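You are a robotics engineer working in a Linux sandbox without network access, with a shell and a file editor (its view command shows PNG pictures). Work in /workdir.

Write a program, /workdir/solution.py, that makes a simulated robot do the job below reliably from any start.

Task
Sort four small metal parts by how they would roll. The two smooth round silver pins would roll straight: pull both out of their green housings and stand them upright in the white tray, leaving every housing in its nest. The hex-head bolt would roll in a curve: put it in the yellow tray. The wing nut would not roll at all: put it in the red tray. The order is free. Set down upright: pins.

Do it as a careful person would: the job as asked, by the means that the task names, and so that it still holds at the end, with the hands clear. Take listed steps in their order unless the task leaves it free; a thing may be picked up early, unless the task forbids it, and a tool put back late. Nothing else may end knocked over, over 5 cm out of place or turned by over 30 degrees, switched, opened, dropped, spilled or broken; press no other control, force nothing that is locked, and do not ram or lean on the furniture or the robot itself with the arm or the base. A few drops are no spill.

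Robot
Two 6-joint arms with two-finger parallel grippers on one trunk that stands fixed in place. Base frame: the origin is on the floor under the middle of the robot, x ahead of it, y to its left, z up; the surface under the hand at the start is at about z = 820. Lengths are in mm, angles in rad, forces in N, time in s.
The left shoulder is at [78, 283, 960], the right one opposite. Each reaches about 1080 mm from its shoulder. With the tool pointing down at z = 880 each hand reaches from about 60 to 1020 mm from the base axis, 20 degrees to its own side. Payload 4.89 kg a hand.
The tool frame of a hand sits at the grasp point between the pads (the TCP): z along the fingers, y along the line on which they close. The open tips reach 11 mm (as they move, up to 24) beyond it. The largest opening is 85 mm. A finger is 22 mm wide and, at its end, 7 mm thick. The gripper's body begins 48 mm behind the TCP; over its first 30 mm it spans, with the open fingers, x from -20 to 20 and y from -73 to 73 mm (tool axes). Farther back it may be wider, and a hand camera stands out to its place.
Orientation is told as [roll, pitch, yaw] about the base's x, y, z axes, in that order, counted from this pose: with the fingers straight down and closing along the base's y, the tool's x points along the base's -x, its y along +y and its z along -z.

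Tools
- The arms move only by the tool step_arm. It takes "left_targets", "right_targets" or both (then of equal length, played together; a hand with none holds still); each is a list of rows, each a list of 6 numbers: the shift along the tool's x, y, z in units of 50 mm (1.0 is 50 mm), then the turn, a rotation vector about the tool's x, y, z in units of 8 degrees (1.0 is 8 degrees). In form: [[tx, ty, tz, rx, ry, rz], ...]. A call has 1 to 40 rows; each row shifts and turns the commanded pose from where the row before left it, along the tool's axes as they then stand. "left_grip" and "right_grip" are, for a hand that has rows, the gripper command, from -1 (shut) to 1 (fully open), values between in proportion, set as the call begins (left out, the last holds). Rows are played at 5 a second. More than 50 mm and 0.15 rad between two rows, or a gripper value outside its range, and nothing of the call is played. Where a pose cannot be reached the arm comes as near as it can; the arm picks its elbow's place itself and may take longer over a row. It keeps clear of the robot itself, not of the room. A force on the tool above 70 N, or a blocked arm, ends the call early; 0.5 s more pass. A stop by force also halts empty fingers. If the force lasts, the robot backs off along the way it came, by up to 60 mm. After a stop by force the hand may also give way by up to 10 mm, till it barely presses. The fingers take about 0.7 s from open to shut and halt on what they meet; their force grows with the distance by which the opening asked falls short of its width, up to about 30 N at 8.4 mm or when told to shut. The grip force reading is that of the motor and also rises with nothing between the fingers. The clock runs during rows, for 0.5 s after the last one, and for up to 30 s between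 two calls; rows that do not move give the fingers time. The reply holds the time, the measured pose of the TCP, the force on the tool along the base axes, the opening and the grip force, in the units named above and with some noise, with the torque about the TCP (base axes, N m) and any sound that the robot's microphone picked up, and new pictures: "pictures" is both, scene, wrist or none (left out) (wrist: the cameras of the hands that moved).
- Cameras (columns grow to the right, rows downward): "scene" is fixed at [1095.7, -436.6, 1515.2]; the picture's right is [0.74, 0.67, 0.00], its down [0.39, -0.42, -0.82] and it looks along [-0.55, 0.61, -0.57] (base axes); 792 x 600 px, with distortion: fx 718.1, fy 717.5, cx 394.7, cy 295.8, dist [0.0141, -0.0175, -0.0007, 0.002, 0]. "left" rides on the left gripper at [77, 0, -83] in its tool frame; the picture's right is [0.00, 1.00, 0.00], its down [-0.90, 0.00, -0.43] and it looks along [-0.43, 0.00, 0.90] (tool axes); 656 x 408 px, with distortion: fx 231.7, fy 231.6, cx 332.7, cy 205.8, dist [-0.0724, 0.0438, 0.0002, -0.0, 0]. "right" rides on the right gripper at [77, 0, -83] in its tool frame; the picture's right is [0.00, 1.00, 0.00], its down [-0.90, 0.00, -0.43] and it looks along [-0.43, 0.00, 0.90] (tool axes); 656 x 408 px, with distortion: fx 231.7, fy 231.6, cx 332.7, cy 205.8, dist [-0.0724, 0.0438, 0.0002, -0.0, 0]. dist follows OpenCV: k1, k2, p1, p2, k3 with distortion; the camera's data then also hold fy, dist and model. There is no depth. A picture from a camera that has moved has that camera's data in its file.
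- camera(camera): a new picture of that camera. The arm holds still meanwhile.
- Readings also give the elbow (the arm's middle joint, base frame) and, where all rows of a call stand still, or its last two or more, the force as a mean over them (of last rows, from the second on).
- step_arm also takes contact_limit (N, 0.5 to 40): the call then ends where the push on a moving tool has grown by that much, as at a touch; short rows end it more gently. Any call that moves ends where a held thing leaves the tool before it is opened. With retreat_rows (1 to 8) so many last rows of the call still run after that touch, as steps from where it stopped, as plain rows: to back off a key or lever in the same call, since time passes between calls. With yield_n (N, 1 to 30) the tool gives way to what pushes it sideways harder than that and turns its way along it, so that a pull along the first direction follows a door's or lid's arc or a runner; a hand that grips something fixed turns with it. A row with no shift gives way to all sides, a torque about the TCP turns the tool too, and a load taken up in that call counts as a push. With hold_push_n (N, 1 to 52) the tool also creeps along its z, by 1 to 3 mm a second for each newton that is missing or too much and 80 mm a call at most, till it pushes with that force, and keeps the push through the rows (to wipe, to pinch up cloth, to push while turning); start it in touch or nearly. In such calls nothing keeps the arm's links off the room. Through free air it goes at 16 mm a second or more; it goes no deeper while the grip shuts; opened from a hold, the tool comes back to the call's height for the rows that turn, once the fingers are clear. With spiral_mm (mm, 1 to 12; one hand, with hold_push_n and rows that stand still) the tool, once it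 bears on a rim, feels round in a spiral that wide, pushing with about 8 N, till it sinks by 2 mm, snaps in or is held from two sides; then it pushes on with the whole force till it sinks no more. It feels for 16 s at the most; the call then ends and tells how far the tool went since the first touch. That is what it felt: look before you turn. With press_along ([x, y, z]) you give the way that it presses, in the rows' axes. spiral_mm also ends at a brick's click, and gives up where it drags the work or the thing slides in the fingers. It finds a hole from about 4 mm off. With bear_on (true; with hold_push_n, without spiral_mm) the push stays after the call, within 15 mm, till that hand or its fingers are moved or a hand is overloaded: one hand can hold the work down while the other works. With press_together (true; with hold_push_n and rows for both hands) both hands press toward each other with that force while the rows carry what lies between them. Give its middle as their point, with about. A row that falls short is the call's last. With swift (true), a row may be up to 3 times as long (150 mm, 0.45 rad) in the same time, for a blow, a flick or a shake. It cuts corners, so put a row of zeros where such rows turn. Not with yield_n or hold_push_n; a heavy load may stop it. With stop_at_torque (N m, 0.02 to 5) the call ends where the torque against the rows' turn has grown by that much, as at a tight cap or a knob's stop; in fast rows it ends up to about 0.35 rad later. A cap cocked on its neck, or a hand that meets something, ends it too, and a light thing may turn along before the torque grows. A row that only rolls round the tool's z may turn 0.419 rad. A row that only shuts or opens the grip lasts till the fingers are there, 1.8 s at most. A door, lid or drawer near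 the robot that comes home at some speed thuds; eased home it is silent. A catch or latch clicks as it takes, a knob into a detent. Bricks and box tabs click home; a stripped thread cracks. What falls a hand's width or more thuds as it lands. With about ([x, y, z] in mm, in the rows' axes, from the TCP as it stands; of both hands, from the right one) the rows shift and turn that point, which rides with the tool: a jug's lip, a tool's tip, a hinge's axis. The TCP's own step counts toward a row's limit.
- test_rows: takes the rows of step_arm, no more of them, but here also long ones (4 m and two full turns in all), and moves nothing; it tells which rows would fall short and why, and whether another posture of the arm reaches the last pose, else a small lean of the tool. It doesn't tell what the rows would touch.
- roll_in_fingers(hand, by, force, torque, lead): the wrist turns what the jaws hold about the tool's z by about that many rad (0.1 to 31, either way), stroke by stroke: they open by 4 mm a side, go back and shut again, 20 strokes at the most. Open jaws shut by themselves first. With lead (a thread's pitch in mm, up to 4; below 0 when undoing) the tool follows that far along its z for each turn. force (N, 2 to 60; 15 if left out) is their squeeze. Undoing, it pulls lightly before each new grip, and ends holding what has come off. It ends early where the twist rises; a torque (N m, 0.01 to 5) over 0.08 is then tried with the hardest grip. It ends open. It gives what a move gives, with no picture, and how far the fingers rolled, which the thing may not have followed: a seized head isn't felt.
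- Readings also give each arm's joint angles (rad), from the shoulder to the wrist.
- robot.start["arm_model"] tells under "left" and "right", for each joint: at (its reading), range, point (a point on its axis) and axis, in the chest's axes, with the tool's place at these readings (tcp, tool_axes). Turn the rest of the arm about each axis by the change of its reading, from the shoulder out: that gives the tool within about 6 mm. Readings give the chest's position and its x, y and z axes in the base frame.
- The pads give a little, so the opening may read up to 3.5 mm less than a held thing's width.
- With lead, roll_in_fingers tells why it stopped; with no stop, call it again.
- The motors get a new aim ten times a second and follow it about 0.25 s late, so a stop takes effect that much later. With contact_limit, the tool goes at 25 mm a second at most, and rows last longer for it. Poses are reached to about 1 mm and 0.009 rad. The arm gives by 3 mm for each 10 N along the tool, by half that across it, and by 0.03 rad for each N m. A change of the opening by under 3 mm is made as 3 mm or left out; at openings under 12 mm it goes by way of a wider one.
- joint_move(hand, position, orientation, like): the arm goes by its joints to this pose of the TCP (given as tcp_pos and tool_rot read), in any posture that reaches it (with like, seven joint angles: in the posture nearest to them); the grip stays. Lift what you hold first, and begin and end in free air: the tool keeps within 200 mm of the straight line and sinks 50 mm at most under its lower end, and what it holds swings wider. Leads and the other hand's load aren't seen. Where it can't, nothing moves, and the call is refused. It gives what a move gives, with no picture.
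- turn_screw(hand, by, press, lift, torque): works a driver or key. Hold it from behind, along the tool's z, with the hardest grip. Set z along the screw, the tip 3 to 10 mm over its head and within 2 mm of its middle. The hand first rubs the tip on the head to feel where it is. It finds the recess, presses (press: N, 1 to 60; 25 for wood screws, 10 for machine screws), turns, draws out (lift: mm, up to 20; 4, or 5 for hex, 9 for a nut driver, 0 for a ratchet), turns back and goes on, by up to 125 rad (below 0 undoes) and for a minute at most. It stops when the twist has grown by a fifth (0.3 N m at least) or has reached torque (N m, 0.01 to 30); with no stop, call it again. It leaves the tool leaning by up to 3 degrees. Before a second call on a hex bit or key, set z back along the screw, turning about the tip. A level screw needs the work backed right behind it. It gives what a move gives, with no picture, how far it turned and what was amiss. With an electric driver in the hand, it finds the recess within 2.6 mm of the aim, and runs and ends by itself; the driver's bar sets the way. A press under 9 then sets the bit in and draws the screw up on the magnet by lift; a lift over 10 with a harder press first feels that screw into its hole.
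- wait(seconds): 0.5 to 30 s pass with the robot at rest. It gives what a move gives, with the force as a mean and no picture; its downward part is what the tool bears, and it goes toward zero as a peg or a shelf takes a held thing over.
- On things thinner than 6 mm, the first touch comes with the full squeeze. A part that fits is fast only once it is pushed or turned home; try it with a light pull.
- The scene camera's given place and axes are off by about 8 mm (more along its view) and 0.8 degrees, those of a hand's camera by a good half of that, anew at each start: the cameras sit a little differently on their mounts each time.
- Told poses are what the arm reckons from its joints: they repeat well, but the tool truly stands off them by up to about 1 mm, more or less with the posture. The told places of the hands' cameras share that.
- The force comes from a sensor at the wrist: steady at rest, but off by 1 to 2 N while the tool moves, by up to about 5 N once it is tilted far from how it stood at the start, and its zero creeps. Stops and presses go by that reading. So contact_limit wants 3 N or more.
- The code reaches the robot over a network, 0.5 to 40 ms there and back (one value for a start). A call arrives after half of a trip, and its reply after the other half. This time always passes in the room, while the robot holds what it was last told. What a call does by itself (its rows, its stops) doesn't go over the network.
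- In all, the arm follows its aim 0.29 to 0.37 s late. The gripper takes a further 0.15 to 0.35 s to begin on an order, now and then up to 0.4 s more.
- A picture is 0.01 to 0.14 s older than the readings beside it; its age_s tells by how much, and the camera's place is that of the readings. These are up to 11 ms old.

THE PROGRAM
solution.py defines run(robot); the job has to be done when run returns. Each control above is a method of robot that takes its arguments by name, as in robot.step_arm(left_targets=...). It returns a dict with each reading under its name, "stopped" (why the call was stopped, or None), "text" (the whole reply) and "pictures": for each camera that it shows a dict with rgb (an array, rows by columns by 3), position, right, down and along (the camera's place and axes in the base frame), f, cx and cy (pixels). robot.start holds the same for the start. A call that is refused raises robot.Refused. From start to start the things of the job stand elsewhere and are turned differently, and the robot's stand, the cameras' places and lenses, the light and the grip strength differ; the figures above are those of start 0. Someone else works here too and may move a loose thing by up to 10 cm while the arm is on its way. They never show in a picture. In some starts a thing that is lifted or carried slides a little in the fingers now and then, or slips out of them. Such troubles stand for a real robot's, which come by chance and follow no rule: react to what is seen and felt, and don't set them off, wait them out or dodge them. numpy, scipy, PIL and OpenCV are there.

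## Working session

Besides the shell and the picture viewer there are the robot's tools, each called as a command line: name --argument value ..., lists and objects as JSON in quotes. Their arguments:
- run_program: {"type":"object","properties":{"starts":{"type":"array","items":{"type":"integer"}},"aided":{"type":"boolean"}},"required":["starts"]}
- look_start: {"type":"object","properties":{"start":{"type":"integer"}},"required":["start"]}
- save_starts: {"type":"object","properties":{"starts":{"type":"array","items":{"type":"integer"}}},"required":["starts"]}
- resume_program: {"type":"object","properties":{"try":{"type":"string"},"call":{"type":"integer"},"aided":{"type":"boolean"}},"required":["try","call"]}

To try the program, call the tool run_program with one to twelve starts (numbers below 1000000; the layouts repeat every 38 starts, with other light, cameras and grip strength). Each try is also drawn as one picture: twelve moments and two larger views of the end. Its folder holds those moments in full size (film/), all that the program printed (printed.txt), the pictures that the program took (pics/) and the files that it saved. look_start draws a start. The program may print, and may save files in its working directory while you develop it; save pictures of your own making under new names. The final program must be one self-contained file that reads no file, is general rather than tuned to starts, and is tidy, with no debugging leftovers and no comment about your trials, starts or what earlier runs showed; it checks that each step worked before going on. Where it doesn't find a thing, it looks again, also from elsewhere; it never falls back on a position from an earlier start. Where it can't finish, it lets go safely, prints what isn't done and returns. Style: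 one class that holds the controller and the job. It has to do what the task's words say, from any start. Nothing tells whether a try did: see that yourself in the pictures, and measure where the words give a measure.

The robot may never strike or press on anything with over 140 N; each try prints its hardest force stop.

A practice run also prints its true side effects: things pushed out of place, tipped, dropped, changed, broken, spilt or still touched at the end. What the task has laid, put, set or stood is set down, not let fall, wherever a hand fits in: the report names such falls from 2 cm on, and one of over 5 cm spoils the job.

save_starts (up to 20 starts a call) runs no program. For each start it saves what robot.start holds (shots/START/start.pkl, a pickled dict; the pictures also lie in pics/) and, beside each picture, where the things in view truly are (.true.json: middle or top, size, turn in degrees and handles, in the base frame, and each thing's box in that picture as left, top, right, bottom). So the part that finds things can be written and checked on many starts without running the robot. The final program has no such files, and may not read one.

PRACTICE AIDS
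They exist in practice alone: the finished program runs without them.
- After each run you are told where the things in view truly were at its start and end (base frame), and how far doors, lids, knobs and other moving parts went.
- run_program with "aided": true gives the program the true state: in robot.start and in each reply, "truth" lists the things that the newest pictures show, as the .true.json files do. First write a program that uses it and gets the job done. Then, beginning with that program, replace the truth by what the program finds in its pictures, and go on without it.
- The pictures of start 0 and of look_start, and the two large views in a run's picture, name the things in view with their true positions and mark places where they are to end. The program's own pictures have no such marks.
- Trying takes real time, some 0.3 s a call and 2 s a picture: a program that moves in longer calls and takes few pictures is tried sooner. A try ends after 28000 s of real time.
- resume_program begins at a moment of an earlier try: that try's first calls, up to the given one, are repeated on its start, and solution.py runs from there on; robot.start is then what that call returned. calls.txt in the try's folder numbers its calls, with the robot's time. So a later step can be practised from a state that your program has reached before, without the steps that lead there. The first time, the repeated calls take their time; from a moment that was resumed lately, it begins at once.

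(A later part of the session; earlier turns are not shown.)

```bash
cd /workdir && sed -n 400,800p main.py
```

```text
    """Points round both ends and the middle of each pin."""
    side = unit(np.cross(axes, UP) + [1e-3, 0, 0])
    frames = np.stack([side, np.cross(axes, side), axes], -2)
    rims = np.vstack([ring(PIN_RADIUS, 8) + level * PIN_LENGTH * UP for level in (-0.5, 0, 0.5)])
    return centres[..., None, :] + rims @ frames


def pin_outline(eye, centres, axes):
    """Points on the outline of each pin as it is seen from an eye, and the outline's directions."""
    centre, axis = centres[:, None], axes[:, None]
    axis = axis * np.where((axis * (eye - centre)).sum(-1, keepdims=True) < 0, -1, 1)
    side = unit(np.cross(axis, eye - centre + 1e-3))
    front = np.cross(side, axis)
    points, tangents = [], []
    for end, arc in ((1, np.arange(12) * np.pi / 6), (-1, np.linspace(0.3, np.pi - 0.3, 6))):
        cos, sin = np.cos(arc)[:, None], np.sin(arc)[:, None]
        points.append(centre + end * axis * PIN_LENGTH / 2 + PIN_RADIUS * (side * cos + front * sin))
        tangents.append(front * cos - side * sin)
        points.append(centre + axis * np.linspace(-21, 21, 8)[:, None] + end * PIN_RADIUS * side)
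        tangents.append(np.repeat(axis, 8, 1))
    return np.concatenate(points, 1), np.concatenate(tangents, 1)


def hide_rims(view, trays):
    """Blank the trays' rims in a view: they pass for a pin's side, and a falling pin shifts them."""
    for tray in trays:
        corners = np.array([[-1, -1, 0], [-1, 1, 0], [1, 1, 0], [1, -1, 0]]) * [*(TRAY_HALF - 1), 0]
        rim = place(np.linspace(corners, np.roll(corners, -1, 0), 8, axis=1).reshape(-1, 3) + TRAY_RIM_Z * UP, tray)
        cv2.polylines(view.clear, np.round(project(view, rim)).astype(np.int32), True, 0.0, 5)
    view.edges *= view.clear[..., None]
    return view


def mark_changes(view, before):
    """Give a view the map of what is not green and differs from an earlier view from that place."""
    corners = at(view.eye, FLANGE_Z) + ring(150, 4)
    warp = cv2.getPerspectiveTransform(*(project(v, corners).astype(np.float32) for v in (before, view)))
    old, known = (cv2.warpPerspective(image, warp, view.clear.shape[::-1]) for image in (before.rgb, before.clear))
    new, old = (np.log(blur(rgb, 0.9) + 30) for rgb in (view.rgb, old))
    change = blur(np.abs(new - old - blur(new - old, 2.5)).mean(2), 1.0)
    jitter = 0.3 * blur(np.abs(old - blur(old, 2.5)).mean(2), 1.0) + 3 * np.median(change[view.clear > 0])
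    view.fresh = change ** 2 / (change ** 2 + jitter ** 2) * (1 - green_share(view)) * view.clear * known


def changed_places(views, centre, free_space):
    """Where the views agree on a pin-sized change just above a support, clear ones near a centre first."""
    maps, grids = [], []
    for z in (838.0, 852.0, 905.0, 920.0):
        grid = level_grid(views[0], centre, 450, z, 2.0)[0]
        pixels = [project(view, grid) for view in views]
        fresh = sum(sample(view.fresh, where) for view, where in zip(views, pixels))
        share = fresh / (sum(sample(view.clear, where) for view, where in zip(views, pixels)) + 0.5)
        nearness = 1 / (1 + np.linalg.norm(grid[..., :2] - centre, axis=-1) / 200)
        maps.append((blur(share, 3.5) - 0.5 * blur(share, 12)) * (np.abs(free_space(grid) - 20) < 16) * nearness)
        grids.append(grid)
    maps, places = np.array(maps), []
    for _ in range(7):
        best = np.unravel_index(maps.argmax(), maps.shape)
        places.append(grids[best[0]][best[1:]])
        maps[:, np.linalg.norm((grids[0] - places[-1])[..., :2], axis=-1) < 30] = 0
    return places


def streak_directions(view):
    """Thin light or dark lines, such as the highlights along a pin, in the same form as the edges."""
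    light = blur(np.log(view.rgb.mean(2) + 30), 1.0)
    xx, yy, xy = (cv2.Sobel(light, cv2.CV_32F, *order) / 4 for order in ((2, 0), (0, 2), (1, 1)))
    field = np.dstack([xx - yy, 2 * xy]) * np.sign(xx + yy)[..., None]
    return blur(field / (np.linalg.norm(field, axis=2, keepdims=True) + 0.02), 0.8) * view.clear[..., None]


def pin_support(views, centres, axes):
    """How well pins agree with the views: by outline, by what is new there and by their highlights."""
    shapes, changes = [], []
    for view in views:
        points, tangents = pin_outline(view.eye, centres, axes)
        pixels = project(view, points)
        middle = pixels.mean(1, keepdims=True)
        core, inner, outer = (middle + scale * (pixels - middle) for scale in (0.3, 0.7, 1.4))
        outline = support_along(view.edges, pixels, project(view, points + 0.3 * tangents) - pixels)
        along = np.diff(project(view, centres[:, None] + [[0], [1]] * axes[:, None]), axis=1)
        streaks = [support_along(view.streaks, where, along).clip(0) for where in (core, inner, outer)]
        shapes.append((outline + (streaks[0] + streaks[1]) / 2 - streaks[2]).mean(1))
        if view.fresh is not None:
            changes.append((sample(view.fresh, inner) - sample(view.fresh, outer)).mean(1))
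    return np.mean(shapes, 0) + 0.8 * np.mean(changes or [0.0], 0)


def fit_pin(views, guess, free_space):
    """Fit a pin at rest near a guess to the nearest views that show it; gives it and its support."""
    views = [view for view in views if sample(view.clear, project(view, guess + ring(15, 8)[None])).mean() > 0.5]
    views = sorted(views, key=lambda view: np.linalg.norm(view.eye - guess))[:4]
    views = [SimpleNamespace(**vars(view), streaks=streak_directions(view)) for view in views]
    soft = [SimpleNamespace(**{**vars(view), "edges": blur(view.edges, 1.3)}) for view in views]
    levels = (TRAY_FLOOR_Z - 1,) if guess[2] < 875 else (FLANGE_Z - 1, COLLAR_Z)
    middle = np.mean(levels)

    def unrest(centres, axes):
        """How far pins sink into the room or float above it."""
        rims = pin_rims(centres, axes)
        room, height = free_space(rims), rims[..., 2] - rims[..., 2].min(-1, keepdims=True)
        return np.maximum(-room.min(-1) - 1.5, (room + height).min(-1)).clip(1) - 1

    def support(views, centres, axes):
        propped = (np.abs(axes[:, 2]) - 0.08).clip(0, 0.15)
        return pin_support(views, centres, axes) - 0.04 * unrest(centres, axes) - propped

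    def rough_fit(axis, level):
        start = at(guess, level - pin_rims(np.zeros(3), axis)[:, 2].min())
        return *search(lambda c: support(soft, c, axis + 0 * c), start, [24, 24, 0], [3, 3, 1], 1), axis

    def fine_fit(centre, _, axis):
        across = np.linalg.svd(axis[None])[2][1:]
        best, value = search(lambda p: support(views, p[:, :3], unit(axis + p[:, 3:] @ across)),
                             [*centre, 0, 0], [2, 2, 2, 0.1, 0.1], [2, 2, 2, 0.1, 0.1], 4)
        return make_pin(best[:3], unit(axis + best[3:] @ across)), value

    def upright_fit(level):
        top, value = fit_top(views[:2], at(guess, level + PIN_LENGTH), 28)
        centre = top - PIN_LENGTH / 2 * UP
        return make_pin(centre), 2 * value - 0.2 - 0.04 * unrest(centre, UP)

    if len(views) < 2:
        return make_pin(guess), 0.0
    tilted = [ring(np.cos(rise), count) + np.sin(rise) * UP for rise, count in ((0.35, 18), (0.75, 14), (1.1, 8))]
    rough = [rough_fit(axis, level) for axis in np.vstack([ring(1, 32)[:16], *tilted]) for level in {levels[0], middle}]
    rough.sort(key=lambda fit: -fit[1])
    return max([*map(upright_fit, levels), *(fine_fit(*fit) for fit in rough[:5])], key=lambda fit: fit[1])


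# ---------------------------------------------------------------- free space and grasps

def solid_distance(*beyond):
    """Signed distance to a solid, from how far points lie beyond each of its square-set bounds."""
    beyond = np.stack(beyond)
    return np.linalg.norm(np.maximum(beyond, 0), axis=0) + np.minimum(beyond.max(0), 0)


def room_distance(points, rack, trays, pins):
    """How far points are from the table, the fixtures, the housings, the trays and some pins."""
    flat, z = seen_from(rack, points), points[..., 2]
    local = np.concatenate([flat, z[..., None]], -1)
    collars = np.linalg.norm(flat - np.clip(np.round(flat / NESTS[-1, :2]), -1, 1) * NESTS[-1, :2], axis=-1)
    distances = [z - TABLE_Z, solid_distance(np.abs(collars - COLLAR_RADIUS) - COLLAR_WALL / 2, z - COLLAR_Z)]
    for low, high in FIXTURES:
        distances.append(solid_distance(*np.moveaxis(np.maximum(low - local, local - high), -1, 0)))
    for tray in trays:
        outside = outside_tray(tray, points)
        distances.append(solid_distance(outside + 7, z - TRAY_FLOOR_Z))
        distances.append(solid_distance(np.abs(outside + 4) - 3, z - TRAY_RIM_Z))
    for pin in pins:
        along = (points - pin.centre) @ pin.axis
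        across = np.linalg.norm(np.cross(points - pin.centre, pin.axis), axis=-1)
        distances.append(solid_distance(across - PIN_RADIUS, np.abs(along) - PIN_LENGTH / 2))
    return np.min(distances, 0)


def hand_balls(gap):
    """Balls (x, y, z, radius) in the tool's frame that stand for the fingers, body and camera."""
    reach, inner = tip_reach(gap), gap / 2
    finger = [(11, inner, reach), (11, inner + 7, reach), (11, inner + 7, reach - 8), (11, inner + 8, reach - 16),
              (12, inner + 13, reach - 26), (13, inner + 20, reach - 36), (20, inner + 30, reach - 48)]
    balls = [(x * face, y * side, z, 0) for x, y, z in finger for face in (-1, 0, 1) for side in (-1, 1)]
    balls += [(0, y, -66, 23) for y in (-50, -25, 0, 25, 50)]
    return np.array(balls + [(0, 0, z, 44) for z in (-110, -150, -200)] + [(80, 0, -95, 32)], float)


def clears_post(rack, position, axes):
    """Whether the line from the shoulder by the wrist to the hand keeps well off the camera post."""
    wrist = position - 262 * axes[:, 2]
    line = np.vstack([np.linspace(SHOULDER, wrist, 30), np.linspace(wrist, position, 8)])
    return np.linalg.norm(seen_from(rack, line) - FIXTURES[-1, 0, :2] - 20, axis=1).min() > 205


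def pin_grasps(pin):
    """Ways to take a pin, each with a cost; leaning in over its top, the hand can stand it up at once."""
    def grasp(axes, point, depth, cost, stands, width=2 * PIN_RADIUS):
        tcp = point - depth * axes[:, 2]
        back = unit(UP - axes[2, 1] * axes[:, 1]) if width < PIN_LENGTH else -axes[:, 2]
        return SimpleNamespace(pin=pin, tcp=tcp, axes=axes, cost=cost + 3 * abs(axes[2, 1]), stands=stands,
                               width=width, back=back, offset=(pin.centre - tcp) @ axes, top=pin.axis @ axes)

    if pin.upright:
        # With the pads' lowest corner on its axis, a pin that slips out is not flicked aside.
        for turn, lean in product(np.radians([0, 25, 50, 75]), np.radians([40, 25, 55])):
            axes = leaning_axes(UP, heading(HEADING + turn), lean)
            corner = pin.centre - UP + 11 * axes[:, 0]
            yield grasp(axes, corner, tip_reach(2 * PIN_RADIUS), turn + 2 * abs(lean - LEAN), True)
        return
    down = unit(pin.axis * pin.axis[2] - UP)
    for end, roll in product((1, -1), np.radians(np.arange(0, 360, 15))):
        axis = end * pin.axis
        toward = down * np.cos(roll) + np.cross(axis, down) * np.sin(roll)
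        for lean, shift in product(np.radians([40, 52, 65, 78, 90, 102, 115, 128]), (14, 7, 0, -7, -14)):
            axes = leaning_axes(axis, toward, lean)
            stands = end > 0 and lean < 1.2 and shift > 0
            cost = (14 - shift) / 40 if stands else 1 + abs(shift) / 40 + abs(np.cos(lean))
            if axes[2, 2] < -0.6 and abs(axes[2, 1]) < 0.55:
                yield grasp(axes, pin.centre + shift * axis, 18.5, cost, stands)
        axes = np.stack([np.cross(axis, toward), axis, toward], -1)
        if abs(axis[2]) < 0.3 and toward[2] < -0.65:
            for shift in (0, -5, 5):
                yield grasp(axes, pin.centre + shift * axes[:, 0], 16.5, 1.5 + abs(shift) / 10, False, PIN_LENGTH)


def pin_places(grasp, tray):
    """Ways to stand a held pin in a tray, near end first, or else to lay it there for a better grasp."""
    def frame(top, reach):
        return np.stack([top, reach, np.cross(top, reach)], -1)

    held = frame(grasp.top, unit(UP - grasp.top * grasp.top[2]))
    ways = [(heading(tray[2] + np.pi + turn), -UP, 3 + abs(turn)) for turn in np.radians([0, -30, 30, -60, 60])]
    if grasp.stands:
        ways += [(UP, heading(HEADING + turn), turn) for turn in np.radians([0, 25, 50, 75])]
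    for (top, reach, cost), along, across in product(ways, (-42, 0, 38), (-18, 0, 18)):
        axes, upright = frame(top, reach) @ held.T, top[2] > 0.5
        height = PIN_LENGTH / 2 if upright else PIN_RADIUS
        centre = place(np.array([[along, across, TRAY_FLOOR_Z + height]]), tray)[0, 0]
        cost += (abs(across) + 100 * (along == 0) + (along if upright else -along)) / 200
        yield SimpleNamespace(pin=make_pin(centre, top, grasp.pin.number), axes=axes,
                              tcp=centre - axes @ grasp.offset, cost=cost)


def lane_route(rack, start, goal):
    """The corners of a way from a place on the rack to its front edge that leads between the housings."""
    (x, y), goal_y = seen_from(rack, start), seen_from(rack, goal)[1]
    cross, lane = NESTS[-1, :2] / 2 * np.where([x > 25, goal_y > 0], 1, -1)
    corners = [[cross, y, 0], [cross, lane, 0], [-150, lane, 0]]
    return list(place(np.array(corners), rack)[0]) if x > -125 else []


# ---------------------------------------------------------------- controller and job

class Sorter:
    def __init__(self, robot):
        self.robot = robot
        self.reading = robot.start
        self.mount = None
        self.gripping = False
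        self.grasp = None
        self.wake = self.tcp, self.axes
        self.trays = {}
        self.rack = None
        self.first_survey = None
        self.stood = []
        self.other_pins = []
        self.feet = []
        self.misses = []

    # ------------------------------------------------------------ the arm

    @property
    def tcp(self):
        return np.array(self.reading["left_tcp_pos"], float)

    @property
    def axes(self):
        return tool_axes(*self.reading["left_tool_rot"])

    @property
    def gap(self):
        return self.reading["left_finger_gap"]

    def play(self, hand, stops, step, **options):
        """Go from the measured pose through some others; tells whether nothing stopped the way."""
        start = np.array(self.reading[f"{hand}_tcp_pos"]), tool_axes(*self.reading[f"{hand}_tool_rot"])
        poses = poses_through([start, *stops], step, 0.12)
        rows = rows_through(poses)
        for first in range(0, len(rows), 40):
            options[f"{hand}_targets"] = rows[first:first + 40]
            self.reading = self.robot.step_arm(**options)
            if self.reading["stopped"]:
                break
        # A stop takes effect some rows late: its cause lies that far back on the way.
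        reached = np.argmin([np.linalg.norm(position - self.reading[f"{hand}_tcp_pos"]) for position, _ in poses])
        self.wake = poses[max(reached - 3, 0)]
        return not self.reading["stopped"]

    def move(self, position, axes=None, step=35.0, opening=None, within=2.5, via=()):
        """Move through free air, and check that the hand arrives with whatever it held."""
        goal = position, self.axes if axes is None else axes
        options = {} if opening is None else {"left_grip": 2 * opening / FULL_OPENING - 1}
        for stops in ([*via, goal], [goal], [goal]):
            free = self.play("left", stops, step, **options)
            self.check_grip()
            if not free and (self.gripping or "left the tool" not in self.reading["stopped"]):
                raise RuntimeError(self.reading["stopped"])
            if np.linalg.norm(self.tcp - position) < within:
                return
        raise RuntimeError("the hand does not reach its place")

    def feel(self, position):
        """Move gently until something is touched; tells how far short of the position that was."""
        free = self.play("left", [(position, self.axes)], 35.0, contact_limit=TOUCH_FORCE)
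        return 0.0 if free else float(np.linalg.norm(self.tcp - position))

    def set_fingers(self, opening):
        self.reading = self.robot.step_arm(left_targets=[[0.0] * 6], left_grip=2 * opening / FULL_OPENING - 1)

    def holds(self):
        if self.gripping and self.reading["left_gripper_force"] < 8:
            self.reading = self.robot.wait(seconds=1.0)
        return self.gripping and self.gap > 2 and self.reading["left_gripper_force"] >= 8

    def check_grip(self):
        if self.gripping and not self.holds():
            self.note_release(*self.wake)
            raise RuntimeError("the fingers are empty")

    def note_release(self, position, axes):
        """Note that the fingers hold nothing now, and where a pin's foot was when it left them."""
        if self.grasp:
            self.feet[self.grasp.pin.number] = position + axes @ (self.grasp.offset - PIN_LENGTH / 2 * self.grasp.top)
        self.gripping, self.grasp = False, None

    def grip(self):
        self.set_fingers(0.0)
        self.gripping = True
        self.check_grip()

    def release(self):
        width = self.gap
        self.note_release(self.tcp, self.axes)
        self.set_fingers(min(width + 20, FULL_OPENING))
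        if self.gap < min(width + 10, FULL_OPENING - 5):
            raise RuntimeError("the fingers do not open")

    def set_down(self, z):
        """Lower the held thing until it is borne, which should be with the TCP near z, and let go."""
        for _ in range(2):
            short = self.feel(at(self.tcp, z - 12))
            self.check_grip()
            if 0 < short < 18 + SLIDE:
                return self.release()
        raise RuntimeError("there is no support at the height expected")

    def withdraw(self):
        """Set down whatever is still held right where the hand is, and rise clear of everything."""
        if self.holds():
            self.feel(at(self.tcp, TABLE_Z + 15))
            self.release()
        self.note_release(*self.wake)
        self.move(at(self.tcp, max(self.tcp[2], CLEAR_Z)), within=30.0)

    def can_follow(self, *stops):
        """Whether the arm can go through these poses in turn, clear of the camera post."""
        poses = poses_through([(self.tcp, self.axes), *stops], 100.0, 0.35)
        return (all(abs(tool_angles(axes)[2]) < 2.9 and clears_post(self.rack, position, axes)
                    for position, axes in poses)
                and "fall short" not in self.robot.test_rows(left_targets=rows_through(poses))["text"])

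    # ------------------------------------------------------------ looking

    def look(self):
        picture = self.robot.camera(camera="left")["pictures"]["left"]
        return make_view(picture, self.tcp, self.axes, self.gap, np.zeros(4) if self.mount is None else self.mount)

    def look_from(self, position, axes):
        """Rise first, go over, and take a picture with the fingers wide open."""
        if self.tcp[2] < min(position[2], CLEAR_Z) - 10:
            self.move(at(self.tcp, min(position[2], CLEAR_Z)), within=20.0)
        self.move(position, axes, opening=None if self.gripping else FULL_OPENING, within=150.0)
        return self.look()

    def prepare(self):
        """Park the right hand, and measure how the left camera sits on its mount."""
        if not self.play("right", [(np.array([350.0, -450.0, 1200.0]), tool_axes())], 35.0):
            raise RuntimeError("the right hand cannot be parked")
        fits = []
        for y in (80, -60, 200):
            fits.append(fit_mount(self.look_from(np.array([320.0, y, 1000.0]), tool_axes(pitch=0.44))))
            if fits[-1][1] > 0.4:
                break
        self.mount = max(fits, key=lambda fit: fit[1])[0]

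    def find_trays(self):
        found = {}
        for x, y in ((560, 30), (470, 130), (580, -100), (450, -100), (560, 130)):
            view = self.look_from(np.array([x, y, 1120.0]), tool_axes())
            for colour in TRAY_COLOURS:
                pose = found[colour] if colour in found else find_tray(view, colour)
                if pose is not None:
                    found[colour] = pose
            self.trays.update(found)
            if len(found) == len(TRAY_COLOURS):
                return
        raise LookupError("a tray was not found")

    def check_tray(self, colour):
        """See from close by that a tray still stands where it did, or else find it anew."""
        if fit_tray(self.look(), colour, self.trays[colour], hidden=0.6)[1] < 0.5:
            self.find_trays()

    def tray_row(self):
        return np.median(list(self.trays.values()), 0)

    def tray_under(self, point):
        return next((colour for colour, tray in self.trays.items() if outside_tray(tray, point) < 0), None)

    def spot_part(self, name, view, half=160):
        """The part's flat pose if the view shows it in a tray or on the open table before them."""
```

```bash
cd /workdir && sed -n 800,1200p main.py
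```

```text
        """The part's flat pose if the view shows it in a tray or on the open table before them."""
        shortest, longest = PARTS[name].lengths
        front = self.tray_row()[0] - TRAY_HALF[0]
        poses = [pose for pose, length in find_islands(view, self.trays.values(), half)
                 if shortest < length < longest and (pose[0] < front or self.tray_under(pose))]
        return min(poses, key=lambda pose: flat_distance(pose, view.tcp), default=None)

    def look_into(self, colour):
        return self.look_from(at(self.trays[colour], 970) + [30, 0, 0], tool_axes())

    # ------------------------------------------------------------ bolt and wing nut

    def find_part(self, name):
        """Look over the table and into the trays; gives the part's pose, confirmed from close by."""
        places = [(470, 50, 1080), (430, 270, 1000), (430, -170, 1000), (430, 50, 1000)]
        places += [(tray[0] + 50, tray[1], 1000) for tray in self.trays.values()]
        places += [(330, y, 950) for y in (-250, -50, 150, 350)]
        for position in places:
            view = self.look_from(np.array(position, float), tool_axes(pitch=0.26 * (position[0] < 500)))
            pose = self.spot_part(name, view, (300, 450))
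            if pose is not None:
                pose = self.spot_part(name, self.look_from(at(pose, 940), tool_axes()))
            if pose is not None:
                return pose
        raise LookupError(f"the {name} was not found")

    def hover_over(self, name, pose):
        """Come down over a part, following it until it is seen to lie still below the fingers."""
        for _ in range(5):
            self.move(at(pose, 930), tool_axes(yaw=pose[2]), opening=40.0)
            if self.feel(at(pose, 890)):
                raise RuntimeError("something is in the way")
            seen = self.spot_part(name, self.look())
            if seen is None:
                seen = self.spot_part(name, self.look_from(at(pose, 960), tool_axes()))
            elif flat_distance(seen, pose) < 8 and abs(np.sin(seen[2] - pose[2])) < 0.2:
                return seen
            if seen is None:
                break
            pose = seen
        raise RuntimeError("it is no longer where it was")

    def sort_part(self, name):
        colour = PARTS[name].tray
        pose = self.hover_over(name, self.find_part(name))
        yaw = self.reading["left_tool_rot"][2]
        self.move(at(pose, 885), tool_axes(yaw=yaw + np.arctan(np.tan(pose[2] - yaw))))
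        floor = TRAY_FLOOR_Z if self.tray_under(pose) else TABLE_Z
        if self.feel(at(pose, floor + 26)) > 4:
            raise RuntimeError("a finger landed on something")
        self.grip()
        self.move(at(pose, TRAY_RIM_Z + 33), step=20.0)
        self.move(at(self.trays[colour], TRAY_RIM_Z + 33), tool_axes(yaw=self.trays[colour][2]), 25.0)
        self.check_tray(colour)
        self.move(at(self.trays[colour], self.tcp[2]), tool_axes(yaw=self.trays[colour][2]), 25.0)
        self.move(at(self.tcp, TRAY_RIM_Z + 30), step=25.0)
        self.set_down(TRAY_FLOOR_Z + 26)
        if not self.is_sorted(name):
            raise RuntimeError("it is not in its tray")

    def is_sorted(self, name):
        pose = self.spot_part(name, self.look_into(PARTS[name].tray))
        return pose is not None and self.tray_under(pose) == PARTS[name].tray

    # ------------------------------------------------------------ pins

    def find_rack(self):
        for shift in ((100, 40), (100, -60), (160, 0), (40, 0)):
            self.move(at(self.tray_row(), 1030) - [60, 0, 0], leaning_axes())
            self.rack = find_rack(self.look_from(at(self.tray_row()[:2] + shift, 1050), leaning_axes()))
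            if self.rack is not None:
                self.feet = [at(self.rack, NEST_Z)] * PIN_COUNT
                return
        raise LookupError("the green housings were not found")

    def free_space(self, points):
        return room_distance(points, self.rack, self.trays.values(), self.stood + self.other_pins)

    def clearance(self, balls, poses):
        """At each of some poses, the least distance from the room of balls that ride with the tool."""
        centres = np.array([position + balls[:, :3] @ axes.T for position, axes in poses])
        return (self.free_space(centres) - balls[:, 3]).min(1)

    def look_down(self, position):
        """A picture from the leaning hand, whose camera then looks almost straight down."""
        return hide_rims(self.look_from(position, leaning_axes()), self.trays.values())

    def check_stood(self):
        """Look at each pin that was stood, and keep in mind only those that still stand in the tray."""
        pins, self.stood = self.stood, []
        for pin in pins:
            for shift in ((-10, -5, 0), (-30, -45, 0)):
                view = self.look_from(at(pin.centre, 950) + shift, leaning_axes())
                top, support = fit_top([view], pin.centre + PIN_LENGTH / 2 * UP, 12)
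                if support > 0.52 and self.tray_under(top) == "white":
                    self.stood.append(make_pin(top - PIN_LENGTH / 2 * UP, UP, pin.number))
                    break

    def unseen_pins(self):
        return set(range(PIN_COUNT)) - {pin.number for pin in self.stood + self.other_pins}

    def add_pin(self, pin):
        """Number a pin after the nearest foot last known. Its ends look alike, but a pin falls away from its foot."""
        number = min(self.unseen_pins(), key=lambda number: flat_distance(self.feet[number], pin.centre))
        foot = at(self.feet[number], pin_rims(pin.centre, pin.axis)[:, 2].min())
        pin = make_pin(pin.centre, np.copysign(1, (pin.centre - foot) @ pin.axis) * pin.axis, number)
        self.feet[number] = pin_foot(pin)
        self.other_pins.append(pin)

    def find_loose_pin(self, foot, views):
        """Look closely at where a pin's foot was last, and at what has changed round it, and add that pin."""
        below = at(foot, 840 if self.free_space(at(foot, 870)) > 0 else 915)
        best, best_support = None, 0.8
        for guess in [below, *changed_places(views, foot[:2], self.free_space)]:
            spots = [at(guess, 972) + shift for shift in ((-20, -5, 0), (-50, -70, 0))]
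            if flat_distance(guess, SHOULDER) < 1090 and all(clears_post(self.rack, s, leaning_axes()) for s in spots):
                pin, support = fit_pin([*map(self.look_down, spots), *views], guess, self.free_space)
                support += 0.15 * (flat_distance(pin.centre, foot) < 30)
                if support > best_support and self.free_space(pin.centre) > 5:
                    best, best_support = pin, support
            if best_support > 1.1:
                break
        if best:
            self.add_pin(best)

    def survey(self, shifts):
        return [self.look_down(at(self.rack[:2] + shift, 1030)) for shift in shifts]

    def find_pins(self):
        """The pins that have not been stood in the white tray yet."""
        views = self.survey(SURVEY[:2] if self.first_survey else SURVEY)
        self.first_survey = self.first_survey or views
        fits = [fit_top(views[:2], at(nest, NEST_Z + PIN_LENGTH), 5) for nest in place(NESTS, self.rack)[0]]
        self.other_pins = []
        for top, support in sorted(fits, key=lambda fit: -fit[1])[:PIN_COUNT - len(self.stood)]:
            if support > 0.5:
                self.add_pin(make_pin(top - PIN_LENGTH / 2 * UP))
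        if self.unseen_pins():
            self.find_trays()
            self.check_stood()
            views = self.survey(SURVEY)
            for view, before in zip(views, self.first_survey):
                mark_changes(view, before)
            for number in range(PIN_COUNT):
                if number in self.unseen_pins():
                    self.find_loose_pin(self.feet[number], views)
        if not self.other_pins:
            raise LookupError("a pin was not found")
        return self.other_pins

    def choose_grasp(self, pins):
        """The grasp within reach that leaves the fingers most room and has not failed before."""
        self.move(at(self.trays["white"], CLEAR_Z), within=20.0)
        ranked = []
        for pin in pins:
            self.other_pins = [other for other in pins if other is not pin]
            for grasp, play in product(pin_grasps(pin), (12.0, 7.0, 4.0)):
                way = [(grasp.tcp + 5 * UP + far * grasp.back, grasp.axes) for far in range(0, 61, 12)]
                closing = np.vstack([hand_balls(grasp.width + gap) for gap in np.arange(0, 2 * play, 6)])
                room = min(*self.clearance(hand_balls(grasp.width + 2 * play), way),
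                           *self.clearance(closing, way[:1]), play)
                misses = sum(np.linalg.norm(grasp.tcp - tcp) < 5 and grasp.axes[:, 1] @ across > 0.95
                             for tcp, across in self.misses)
                merit = min(room, 5) + room / 50 - grasp.cost - 3 * misses - pin.centre[0] / 1000
                if room > -1.5:
                    ranked.append((merit, grasp, grasp.width + 2 * play))
        for _, grasp, opening in sorted(ranked, key=lambda entry: -entry[0]):
            hover = grasp.tcp + 55 * grasp.back
            if self.can_follow(*((position, grasp.axes) for position in
                                 (self.tcp, at(hover, max(hover[2], CLEAR_Z)), hover, grasp.tcp))):
                self.other_pins = [other for other in pins if other is not grasp.pin]
                return grasp, opening
        raise LookupError("the fingers cannot get at a pin")

    def take_pin(self, grasp, opening):
        hover, target = grasp.tcp + 55 * grasp.back, grasp.tcp
        self.move(self.tcp, grasp.axes, opening=opening)
        self.move(at(hover, max(hover[2], CLEAR_Z)), grasp.axes)
        self.move(hover, grasp.axes)
        if grasp.pin.upright:
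            expected = grasp.pin.centre + PIN_LENGTH / 2 * UP
            top, support = fit_top([self.look()], expected, 8)
            if support < 0.45:
                raise RuntimeError("the pin is no longer where it was")
            target = target + top - expected
            self.move(target + 25 * UP, grasp.axes)
        self.misses.append((target, grasp.axes[:, 1]))
        short = self.feel(target)
        if short > 5:
            self.move(hover, step=10.0)
            raise RuntimeError("a finger landed on something")
        if short:
            self.move(self.tcp + 2 * grasp.back)
        self.grip()
        if not -4 < self.gap - grasp.width < 1.5:
            self.gripping = False
            self.set_fingers(opening)
            self.move(hover, step=10.0)
            raise RuntimeError("the fingers did not close on the pin alone")
        self.misses.pop()
        self.grasp = grasp

    def top_in_hand(self, grasp):
        """How high over the TCP the top of the held, upright pin is seen, or None."""
        expected = self.tcp + self.axes @ grasp.offset + PIN_LENGTH / 2 * UP
        top, support = fit_top([self.look()], expected - 10 * UP, 4, 16)
        return top[2] - self.tcp[2] if support > 0.35 else None

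    def lift_pin(self, grasp):
        """Draw the pin out; gives how far it may have slid in the fingers without that being seen."""
        before = self.top_in_hand(grasp) if grasp.pin.upright else None
        self.move(self.tcp + (COLLAR_Z - NEST_Z + MARGIN + 2) * grasp.back, step=10.0)
        after = None if before is None else self.top_in_hand(grasp)
        if after is None:
            return SLIDE
        grasp.offset = grasp.offset - max(before - after, 0.0) * grasp.top
        return 0.0

    def carry(self, load, stops, floor, slide=SLIDE):
        """Carry a load slowly past some stops, low over a floor and the room, so that a slip is a short fall."""
        way = poses_through([(at(position, 0), axes) for position, axes in [(self.tcp, self.axes), *stops]], 9.0, 0.1)
        heights = []
        for position, axes in way:
            slid = load - [*(slide * axes[2]), 0]
            levels = floor + MARGIN - (slid[:, :3] @ axes[2]).min() + np.arange(0.0, 160.0, 3.0)
            room = self.clearance(np.vstack([hand_balls(self.gap), load, slid]),
                                  [(at(position, z), axes) for z in levels])
            heights.append(np.max(levels[room < MARGIN] + 3.0, initial=levels[0]))
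        steps = np.arange(len(way))
        ramps = (np.array(heights) - 12.0 * (np.abs(steps - steps[:, None]) - 1).clip(0)).max(1)
        *via, goal = [(at(position, z), axes) for (position, axes), z in zip(way, ramps)]
        self.move(*goal, step=16.0, via=via)

    def choose_place(self, grasp, load):
        """The place in the white tray, within reach, that leaves the hand and its load most room."""
        balls, ranked = np.vstack([hand_balls(grasp.width + 20), load]), []
        for spot in pin_places(grasp, self.trays["white"]):
            room = min(*self.clearance(balls, [(spot.tcp + 8 * UP, spot.axes)]), 7.5)
            turn = abs(tool_angles(spot.axes)[2] - tool_angles(self.axes)[2])
            if room > 0:
                ranked.append((room - spot.cost - turn / 10, spot))
        for _, spot in sorted(ranked, key=lambda entry: -entry[0]):
            if self.can_follow((spot.tcp + 30 * UP, spot.axes), (spot.tcp, spot.axes)):
                return spot
        raise RuntimeError("no place in the tray suits this grasp")

    def put_pin(self, grasp, slide):
        """Bring the held pin between the housings to the white tray, and set it down there."""
        rims = pin_rims(grasp.offset, grasp.top)
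        load, offset = np.c_[rims, np.zeros(len(rims))], self.axes @ grasp.offset
        entry = place(np.array([[38.0, 0.0, 0.0]]), self.trays["white"])[0, 0]
        *corners, goal = [(at(point - offset, self.tcp[2]), self.axes)
                          for point in [*lane_route(self.rack, self.tcp + offset, entry), entry]]
        if corners and self.can_follow(corners[0]):
            self.carry(load, corners[:1], COLLAR_Z + 2, slide)
        self.carry(load, [*corners[1:], goal] if self.can_follow(*corners[1:], goal) else [goal], TRAY_RIM_Z)
        self.check_tray("white")
        spot = self.choose_place(grasp, load)
        self.carry(load, [(spot.tcp, spot.axes)], TRAY_FLOOR_Z)
        self.set_down(spot.tcp[2])
        self.move(self.tcp + 60 * UP, step=20.0)
        if spot.pin.upright:
            self.stood.append(spot.pin)

    def stand_pins(self):
        if self.rack is None:
            self.find_rack()
        for _ in range(3 * PIN_COUNT):
            if len(self.stood) == PIN_COUNT:
                return
            grasp, opening = self.choose_grasp(self.find_pins())
            self.take_pin(grasp, opening)
            self.put_pin(grasp, self.lift_pin(grasp))
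            self.check_stood()

    # ------------------------------------------------------------ the job

    def attempt(self, name):
        """Work on a part or on the pins until that has succeeded, withdrawing after each failure."""
        for _ in range(ATTEMPTS):
            try:
                return self.sort_part(name) if name in PARTS else self.stand_pins()
            except (RuntimeError, self.robot.Refused) as trouble:
                print(f"{name}: {trouble}")
                self.withdraw()
            except LookupError as missing:
                return print(missing)

    def inspect(self):
        """Look into the three trays; gives the names of the things that are not where they belong."""
        undone = [name for name in PARTS if not self.is_sorted(name)]
        self.check_stood()
        return undone + ["pins"] * (len(self.stood) < PIN_COUNT)

    def run(self):
        undone = [*PARTS, "pins"]
        for _ in range(ROUNDS):
            try:
                if self.mount is None:
                    self.prepare()
                self.find_trays()
                for name in undone:
                    self.attempt(name)
                undone = self.inspect()
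            except (RuntimeError, LookupError, self.robot.Refused) as trouble:
                print(trouble)
            try:
                self.withdraw()
            except (RuntimeError, self.robot.Refused) as trouble:
                print(f"the hand is not clear: {trouble}")
            if not undone:
                return print("done")
        print("not done:", ", ".join(undone))


def run(robot):
    Sorter(robot).run()
```

run_program --starts '[1000,1001,1002,1003,1004,1005]'

```text
start 1000: the program ran to its end; ended at 181 s after 132 calls; force stops 0; side effects: none; picture: runs/020_start1000/film.png
truly, at the start (base frame, mm): short aluminium pin middle [871.0, 179.0, 911.0], turned -90.0 degrees; pass tray top [590.0, 55.0, 822.0], turned -90.0 degrees; short aluminium pin middle [972.0, 179.0, 911.0], turned -90.0 degrees; bolt middle [379.0, 237.0, 829.0], turned 105.0 degrees; hold tray middle [590.0, 195.0, 837.0], turned -90.0 degrees; wing nut middle [329.0, -62.0, 830.0], turned 140.0 degrees; reject tray middle [590.0, -85.0, 837.0], turned -90.0 degrees; inspect button middle [555.0, 312.0, 880.0], slid to -0.0 (shut 0.0, open 4.0); recipe dial middle [555.0, 367.0, 880.0], turned to -45.0 degrees (shut -45.0, open 45.0); bearing housing middle [772.0, -86.0, 898.0], turned -91.0 degrees; pin block middle [585.0, -225.0, 832.0], turned 0.0 degrees; beacon switch middle [555.0, 422.0, 880.0], turned to 90.0 degrees (shut 0.0, open 90.0); bearing housing middle [772.0, -168.0, 898.0], turned -90.0 degrees; pass tray middle [590.0, 55.0, 837.0], turned -90.0 degrees; bearing housing middle [772.0, 19.0, 897.0], turned -90.0 degrees; camera switch middle [555.0, 475.0, 880.0], turned to 90.0 degrees (shut 0.0, open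 90.0)
truly, at the end (base frame, mm): short aluminium pin middle [546.0, 54.0, 848.0], turned -90.0 degrees; pass tray top [590.0, 55.0, 822.0], turned -90.0 degrees; short aluminium pin middle [626.0, 54.0, 848.0], turned -90.0 degrees; bolt middle [584.0, 194.0, 833.0], turned 179.0 degrees; hold tray middle [590.0, 195.0, 837.0], turned -90.0 degrees; wing nut middle [586.0, -85.0, 834.0], turned -180.0 degrees; reject tray middle [590.0, -85.0, 837.0], turned -90.0 degrees; pass tray middle [590.0, 55.0, 837.0], turned -90.0 degrees; bearing housing middle [772.0, 19.0, 897.0], turned -90.0 degrees; bearing housing middle [772.0, 99.0, 897.0], turned -90.0 degrees; bearing housing middle [772.0, 179.0, 897.0], turned -91.0 degrees; bearing housing middle [772.0, -86.0, 898.0], turned -91.0 degrees; bearing housing middle [871.0, 19.0, 897.0], turned -90.0 degrees; bearing housing middle [871.0, 99.0, 897.0], turned -90.0 degrees; bearing housing middle [772.0, -168.0, 898.0], turned -90.0 degrees; inspect button middle [555.0, 312.0, 880.0], slid to -0.0 (shut 0.0, open 4.0)
truly, parts that move: inspect button slides from 0 (shut) to 4 (open) mm: -0 at the start, -0 to -0 on the way, -0 at the end; recipe dial turns from -45 (shut) to 45 (open) degrees: -45 at the start, -45 to -45 on the way, -45 at the end; beacon switch turns from 0 (shut) to 90 (open) degrees: 90 at the start, 90 to 90 on the way, 90 at the end; camera switch turns from 0 (shut) to 90 (open) degrees: 90 at the start, 90 to 90 on the way, 90 at the end
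done

start 1001: the program ran to its end; ended at 181 s after 129 calls; force stops 0; side effects: none; picture: runs/020_start1001/film.png
truly, at the start (base frame, mm): short aluminium pin middle [871.0, 229.0, 911.0], turned -90.0 degrees; pass tray top [590.0, 105.0, 822.0], turned -90.0 degrees; short aluminium pin middle [972.0, 229.0, 911.0], turned -90.0 degrees; bolt middle [353.0, 208.0, 829.0], turned -33.0 degrees; hold tray middle [590.0, 245.0, 837.0], turned -90.0 degrees; wing nut middle [398.0, 46.0, 830.0], turned -112.0 degrees; reject tray middle [590.0, -35.0, 837.0], turned -90.0 degrees; inspect button middle [555.0, 362.0, 880.0], slid to -0.0 (shut 0.0, open 4.0); recipe dial middle [555.0, 417.0, 880.0], turned to -45.0 degrees (shut -45.0, open 45.0); beacon switch middle [555.0, 472.0, 880.0], turned to 90.0 degrees (shut 0.0, open 90.0); laptop power plug middle [540.0, -297.0, 865.0], turned 90.0 degrees; pin block middle [585.0, -175.0, 832.0], turned 0.0 degrees; camera switch middle [555.0, 525.0, 880.0], turned to 90.0 degrees (shut 0.0, open 90.0); bearing housing middle [772.0, -118.0, 898.0], turned -90.0 degrees; bearing housing middle [772.0, -198.0, 898.0], turned -90.0 degrees; bearing housing middle [772.0, -36.0, 898.0], turned -91.0 degrees
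truly, at the end (base frame, mm): short aluminium pin middle [549.0, 100.0, 848.0], turned -90.0 degrees; pass tray top [590.0, 105.0, 822.0], turned -90.0 degrees; short aluminium pin middle [628.0, 101.0, 848.0], turned -90.0 degrees; bolt middle [589.0, 238.0, 833.0], turned -2.0 degrees; hold tray middle [590.0, 245.0, 837.0], turned -90.0 degrees; wing nut middle [588.0, -39.0, 834.0], turned 179.0 degrees; reject tray middle [590.0, -35.0, 837.0], turned -90.0 degrees; pass tray middle [590.0, 105.0, 837.0], turned -90.0 degrees; bearing housing middle [772.0, 69.0, 897.0], turned -90.0 degrees; bearing housing middle [772.0, 148.0, 897.0], turned -90.0 degrees; bearing housing middle [772.0, 229.0, 897.0], turned -91.0 degrees; bearing housing middle [772.0, -36.0, 898.0], turned -91.0 degrees; bearing housing middle [871.0, 68.0, 897.0], turned -90.0 degrees; bearing housing middle [871.0, 149.0, 897.0], turned -90.0 degrees; bearing housing middle [772.0, -118.0, 898.0], turned -90.0 degrees; inspect button middle [555.0, 362.0, 880.0], slid to -0.0 (shut 0.0, open 4.0)
truly, parts that move: inspect button slides from 0 (shut) to 4 (open) mm: -0 at the start, -0 to -0 on the way, -0 at the end; recipe dial turns from -45 (shut) to 45 (open) degrees: -45 at the start, -45 to -45 on the way, -45 at the end; beacon switch turns from 0 (shut) to 90 (open) degrees: 90 at the start, 90 to 90 on the way, 90 at the end; camera switch turns from 0 (shut) to 90 (open) degrees: 90 at the start, 90 to 90 on the way, 90 at the end
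done

start 1002: the program ran to its end; ended at 177 s after 129 calls; force stops 0; side effects: none; picture: runs/020_start1002/film.png
truly, at the start (base frame, mm): short aluminium pin middle [871.0, 129.0, 911.0], turned -90.0 degrees; pass tray top [590.0, 5.0, 822.0], turned -90.0 degrees; short aluminium pin middle [972.0, 129.0, 911.0], turned -90.0 degrees; bolt middle [325.0, 130.0, 829.0], turned -40.0 degrees; hold tray middle [498.0, 151.0, 837.0], turned 87.0 degrees; wing nut middle [335.0, -21.0, 830.0], turned 24.0 degrees; reject tray middle [590.0, -135.0, 837.0], turned -90.0 degrees; recipe dial middle [555.0, 317.0, 880.0], turned to -45.0 degrees (shut -45.0, open 45.0); inspect button middle [555.0, 262.0, 880.0], slid to -0.0 (shut 0.0, open 4.0); beacon switch middle [555.0, 372.0, 880.0], turned to 90.0 degrees (shut 0.0, open 90.0); camera switch middle [555.0, 425.0, 880.0], turned to 90.0 degrees (shut 0.0, open 90.0); bearing housing middle [772.0, 129.0, 897.0], turned -91.0 degrees; pin block middle [585.0, -275.0, 832.0], turned 0.0 degrees; laptop power plug middle [540.0, -397.0, 865.0], turned 90.0 degrees; bearing housing middle [772.0, -218.0, 898.0], turned -90.0 degrees; bearing housing middle [772.0, -136.0, 898.0], turned -91.0 degrees
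truly, at the end (base frame, mm): short aluminium pin middle [546.0, 2.0, 848.0], turned -90.0 degrees; pass tray top [590.0, 5.0, 822.0], turned -90.0 degrees; short aluminium pin middle [625.0, 2.0, 848.0], turned -90.0 degrees; bolt middle [500.0, 148.0, 833.0], turned -4.0 degrees; hold tray middle [498.0, 151.0, 837.0], turned 87.0 degrees; wing nut middle [588.0, -136.0, 834.0], turned 1.0 degrees; reject tray middle [590.0, -135.0, 837.0], turned -90.0 degrees; pass tray middle [590.0, 5.0, 837.0], turned -90.0 degrees; bearing housing middle [772.0, -31.0, 897.0], turned -90.0 degrees; bearing housing middle [772.0, 48.0, 897.0], turned -90.0 degrees; bearing housing middle [772.0, 129.0, 897.0], turned -91.0 degrees; bearing housing middle [772.0, -136.0, 898.0], turned -91.0 degrees; bearing housing middle [871.0, -32.0, 897.0], turned -90.0 degrees; bearing housing middle [871.0, 49.0, 897.0], turned -90.0 degrees; bearing housing middle [772.0, -218.0, 898.0], turned -90.0 degrees; inspect button middle [555.0, 262.0, 880.0], slid to -0.0 (shut 0.0, open 4.0)
truly, parts that move: recipe dial turns from -45 (shut) to 45 (open) degrees: -45 at the start, -45 to -45 on the way, -45 at the end; inspect button slides from 0 (shut) to 4 (open) mm: -0 at the start, -0 to -0 on the way, -0 at the end; beacon switch turns from 0 (shut) to 90 (open) degrees: 90 at the start, 90 to 90 on the way, 90 at the end; camera switch turns from 0 (shut) to 90 (open) degrees: 90 at the start, 90 to 90 on the way, 90 at the end
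done

start 1003: the program ran to its end; ended at 187 s after 140 calls; force stops 0; side effects: none; picture: runs/020_start1003/film.png
truly, at the start (base frame, mm): short aluminium pin middle [871.0, 79.0, 911.0], turned -90.0 degrees; pass tray top [590.0, -45.0, 822.0], turned -90.0 degrees; short aluminium pin middle [972.0, 79.0, 911.0], turned -90.0 degrees; bolt middle [328.0, 44.0, 829.0], turned 32.0 degrees; hold tray middle [590.0, 95.0, 837.0], turned -90.0 degrees; wing nut middle [450.0, -138.0, 830.0], turned -179.0 degrees; reject tray middle [590.0, -185.0, 837.0], turned -90.0 degrees; inspect button middle [555.0, 212.0, 880.0], slid to -0.0 (shut 0.0, open 4.0); recipe dial middle [555.0, 267.0, 880.0], turned to -45.0 degrees (shut -45.0, open 45.0); beacon switch middle [555.0, 322.0, 880.0], turned to 90.0 degrees (shut 0.0, open 90.0); camera switch middle [555.0, 375.0, 880.0], turned to 90.0 degrees (shut 0.0, open 90.0); bearing housing middle [772.0, 79.0, 897.0], turned -91.0 degrees; pass tray middle [590.0, -45.0, 837.0], turned -90.0 degrees; bearing housing middle [772.0, -1.0, 897.0], turned -90.0 degrees; pin block middle [585.0, -325.0, 832.0], turned 0.0 degrees; bearing housing middle [871.0, 79.0, 897.0], turned -90.0 degrees
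truly, at the end (base frame, mm): short aluminium pin middle [549.0, -47.0, 848.0], turned -90.0 degrees; pass tray top [590.0, -45.0, 822.0], turned -90.0 degrees; short aluminium pin middle [630.0, -47.0, 848.0], turned -91.0 degrees; bolt middle [587.0, 93.0, 829.0], turned 0.0 degrees; hold tray middle [590.0, 95.0, 837.0], turned -90.0 degrees; wing nut middle [588.0, -187.0, 834.0], turned 179.0 degrees; reject tray middle [590.0, -185.0, 837.0], turned -90.0 degrees; pass tray middle [590.0, -45.0, 837.0], turned -90.0 degrees; bearing housing middle [772.0, -81.0, 897.0], turned -90.0 degrees; bearing housing middle [772.0, -1.0, 897.0], turned -90.0 degrees; bearing housing middle [772.0, 79.0, 897.0], turned -91.0 degrees; bearing housing middle [772.0, -186.0, 898.0], turned -91.0 degrees; bearing housing middle [871.0, -81.0, 897.0], turned -90.0 degrees; bearing housing middle [871.0, -1.0, 897.0], turned -90.0 degrees; bearing housing middle [772.0, -268.0, 898.0], turned -90.0 degrees; inspect button middle [555.0, 212.0, 880.0], slid to -0.0 (shut 0.0, open 4.0)
truly, parts that move: inspect button slides from 0 (shut) to 4 (open) mm: -0 at the start, -0 to -0 on the way, -0 at the end; recipe dial turns from -45 (shut) to 45 (open) degrees: -45 at the start, -45 to -45 on the way, -45 at the end; beacon switch turns from 0 (shut) to 90 (open) degrees: 90 at the start, 90 to 90 on the way, 90 at the end; camera switch turns from 0 (shut) to 90 (open) degrees: 90 at the start, 90 to 90 on the way, 90 at the end
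bolt: the fingers are empty
done

start 1004: the program ran to its end; ended at 183 s after 136 calls; force stops 0; side effects: none; picture: runs/020_start1004/film.png
truly, at the start (base frame, mm): short aluminium pin middle [871.0, 129.0, 911.0], turned -90.0 degrees; pass tray top [590.0, 5.0, 822.0], turned -90.0 degrees; short aluminium pin middle [972.0, 129.0, 911.0], turned -90.0 degrees; bolt middle [357.0, 82.0, 829.0], turned 171.0 degrees; hold tray middle [523.0, 165.0, 839.0], turned -105.0 degrees; wing nut middle [305.0, -77.0, 830.0], turned -63.0 degrees; reject tray middle [590.0, -135.0, 837.0], turned -90.0 degrees; bearing housing middle [772.0, -136.0, 898.0], turned -91.0 degrees; pin block middle [585.0, -275.0, 832.0], turned 0.0 degrees; pass tray middle [590.0, 5.0, 837.0], turned -90.0 degrees; inspect button middle [555.0, 262.0, 880.0], slid to -0.0 (shut 0.0, open 4.0); bearing housing middle [772.0, -218.0, 898.0], turned -90.0 degrees; recipe dial middle [555.0, 317.0, 880.0], turned to -45.0 degrees (shut -45.0, open 45.0); bearing housing middle [772.0, -31.0, 897.0], turned -90.0 degrees; beacon switch middle [555.0, 372.0, 880.0], turned to 90.0 degrees (shut 0.0, open 90.0); laptop power plug middle [540.0, -397.0, 865.0], turned 90.0 degrees
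truly, at the end (base frame, mm): short aluminium pin middle [546.0, 6.0, 848.0], turned -90.0 degrees; pass tray top [590.0, 5.0, 822.0], turned -90.0 degrees; short aluminium pin middle [628.0, 7.0, 848.0], turned -90.0 degrees; bolt middle [518.0, 167.0, 834.0], turned 163.0 degrees; hold tray middle [523.0, 165.0, 839.0], turned -105.0 degrees; wing nut middle [587.0, -134.0, 834.0], turned 1.0 degrees; reject tray middle [590.0, -135.0, 837.0], turned -90.0 degrees; pass tray middle [590.0, 5.0, 837.0], turned -90.0 degrees; bearing housing middle [772.0, -31.0, 897.0], turned -90.0 degrees; bearing housing middle [772.0, 49.0, 897.0], turned -90.0 degrees; bearing housing middle [772.0, 129.0, 897.0], turned -91.0 degrees; bearing housing middle [772.0, -136.0, 898.0], turned -91.0 degrees; bearing housing middle [871.0, -31.0, 897.0], turned -90.0 degrees; bearing housing middle [871.0, 49.0, 897.0], turned -90.0 degrees; bearing housing middle [772.0, -218.0, 898.0], turned -90.0 degrees; inspect button middle [555.0, 262.0, 880.0], slid to -0.0 (shut 0.0, open 4.0)
truly, parts that move: inspect button slides from 0 (shut) to 4 (open) mm: -0 at the start, -0 to -0 on the way, -0 at the end; recipe dial turns from -45 (shut) to 45 (open) degrees: -45 at the start, -45 to -45 on the way, -45 at the end; beacon switch turns from 0 (shut) to 90 (open) degrees: 90 at the start, 90 to 90 on the way, 90 at the end; camera switch turns from 0 (shut) to 90 (open) degrees: 90 at the start, 90 to 90 on the way, 90 at the end
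done

start 1005: the program ran to its end; ended at 482 s after 272 calls; force stops 0; side effects: none; picture: runs/020_start1005/film.png
truly, at the start (base frame, mm): short aluminium pin middle [871.0, 129.0, 911.0], turned -90.0 degrees; pass tray top [590.0, 5.0, 822.0], turned -90.0 degrees; short aluminium pin middle [972.0, 129.0, 911.0], turned -90.0 degrees; bolt middle [341.0, 220.0, 829.0], turned 37.0 degrees; hold tray middle [590.0, 145.0, 837.0], turned -90.0 degrees; wing nut middle [313.0, -111.0, 830.0], turned -142.0 degrees; reject tray middle [590.0, -135.0, 837.0], turned -90.0 degrees; recipe dial middle [555.0, 317.0, 880.0], turned to -45.0 degrees (shut -45.0, open 45.0); inspect button middle [555.0, 262.0, 880.0], slid to -0.0 (shut 0.0, open 4.0); beacon switch middle [555.0, 372.0, 880.0], turned to 90.0 degrees (shut 0.0, open 90.0); camera switch middle [555.0, 425.0, 880.0], turned to 90.0 degrees (shut 0.0, open 90.0); pin block middle [585.0, -275.0, 832.0], turned 0.0 degrees; bearing housing middle [772.0, -136.0, 898.0], turned -91.0 degrees; bearing housing middle [772.0, -218.0, 898.0], turned -90.0 degrees; laptop power plug middle [540.0, -397.0, 865.0], turned 90.0 degrees; pass tray middle [590.0, 5.0, 837.0], turned -90.0 degrees
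truly, at the end (base frame, mm): short aluminium pin middle [626.0, 2.0, 848.0], turned 2.0 degrees; pass tray top [590.0, 5.0, 822.0], turned -90.0 degrees; short aluminium pin middle [547.0, 2.0, 848.0], turned -57.0 degrees; bolt middle [589.0, 140.0, 833.0], turned -1.0 degrees; hold tray middle [590.0, 145.0, 837.0], turned -90.0 degrees; wing nut middle [586.0, -138.0, 834.0], turned -179.0 degrees; reject tray middle [590.0, -135.0, 837.0], turned -90.0 degrees; pass tray middle [590.0, 5.0, 837.0], turned -90.0 degrees; bearing housing middle [772.0, -31.0, 897.0], turned -90.0 degrees; bearing housing middle [772.0, 48.0, 897.0], turned -90.0 degrees; bearing housing middle [772.0, 129.0, 897.0], turned -91.0 degrees; bearing housing middle [772.0, -136.0, 898.0], turned -91.0 degrees; bearing housing middle [871.0, -32.0, 897.0], turned -90.0 degrees; bearing housing middle [869.0, 49.0, 897.0], turned -90.0 degrees; bearing housing middle [772.0, -218.0, 898.0], turned -90.0 degrees; inspect button middle [555.0, 262.0, 880.0], slid to -0.0 (shut 0.0, open 4.0)
truly, parts that move: recipe dial turns from -45 (shut) to 45 (open) degrees: -45 at the start, -45 to -45 on the way, -45 at the end; inspect button slides from 0 (shut) to 4 (open) mm: -0 at the start, -0 to -0 on the way, -0 at the end; beacon switch turns from 0 (shut) to 90 (open) degrees: 90 at the start, 90 to 90 on the way, 90 at the end; camera switch turns from 0 (shut) to 90 (open) degrees: 90 at the start, 90 to 90 on the way, 90 at the end
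pins: the fingers are empty
pins: the fingers are empty
done
```

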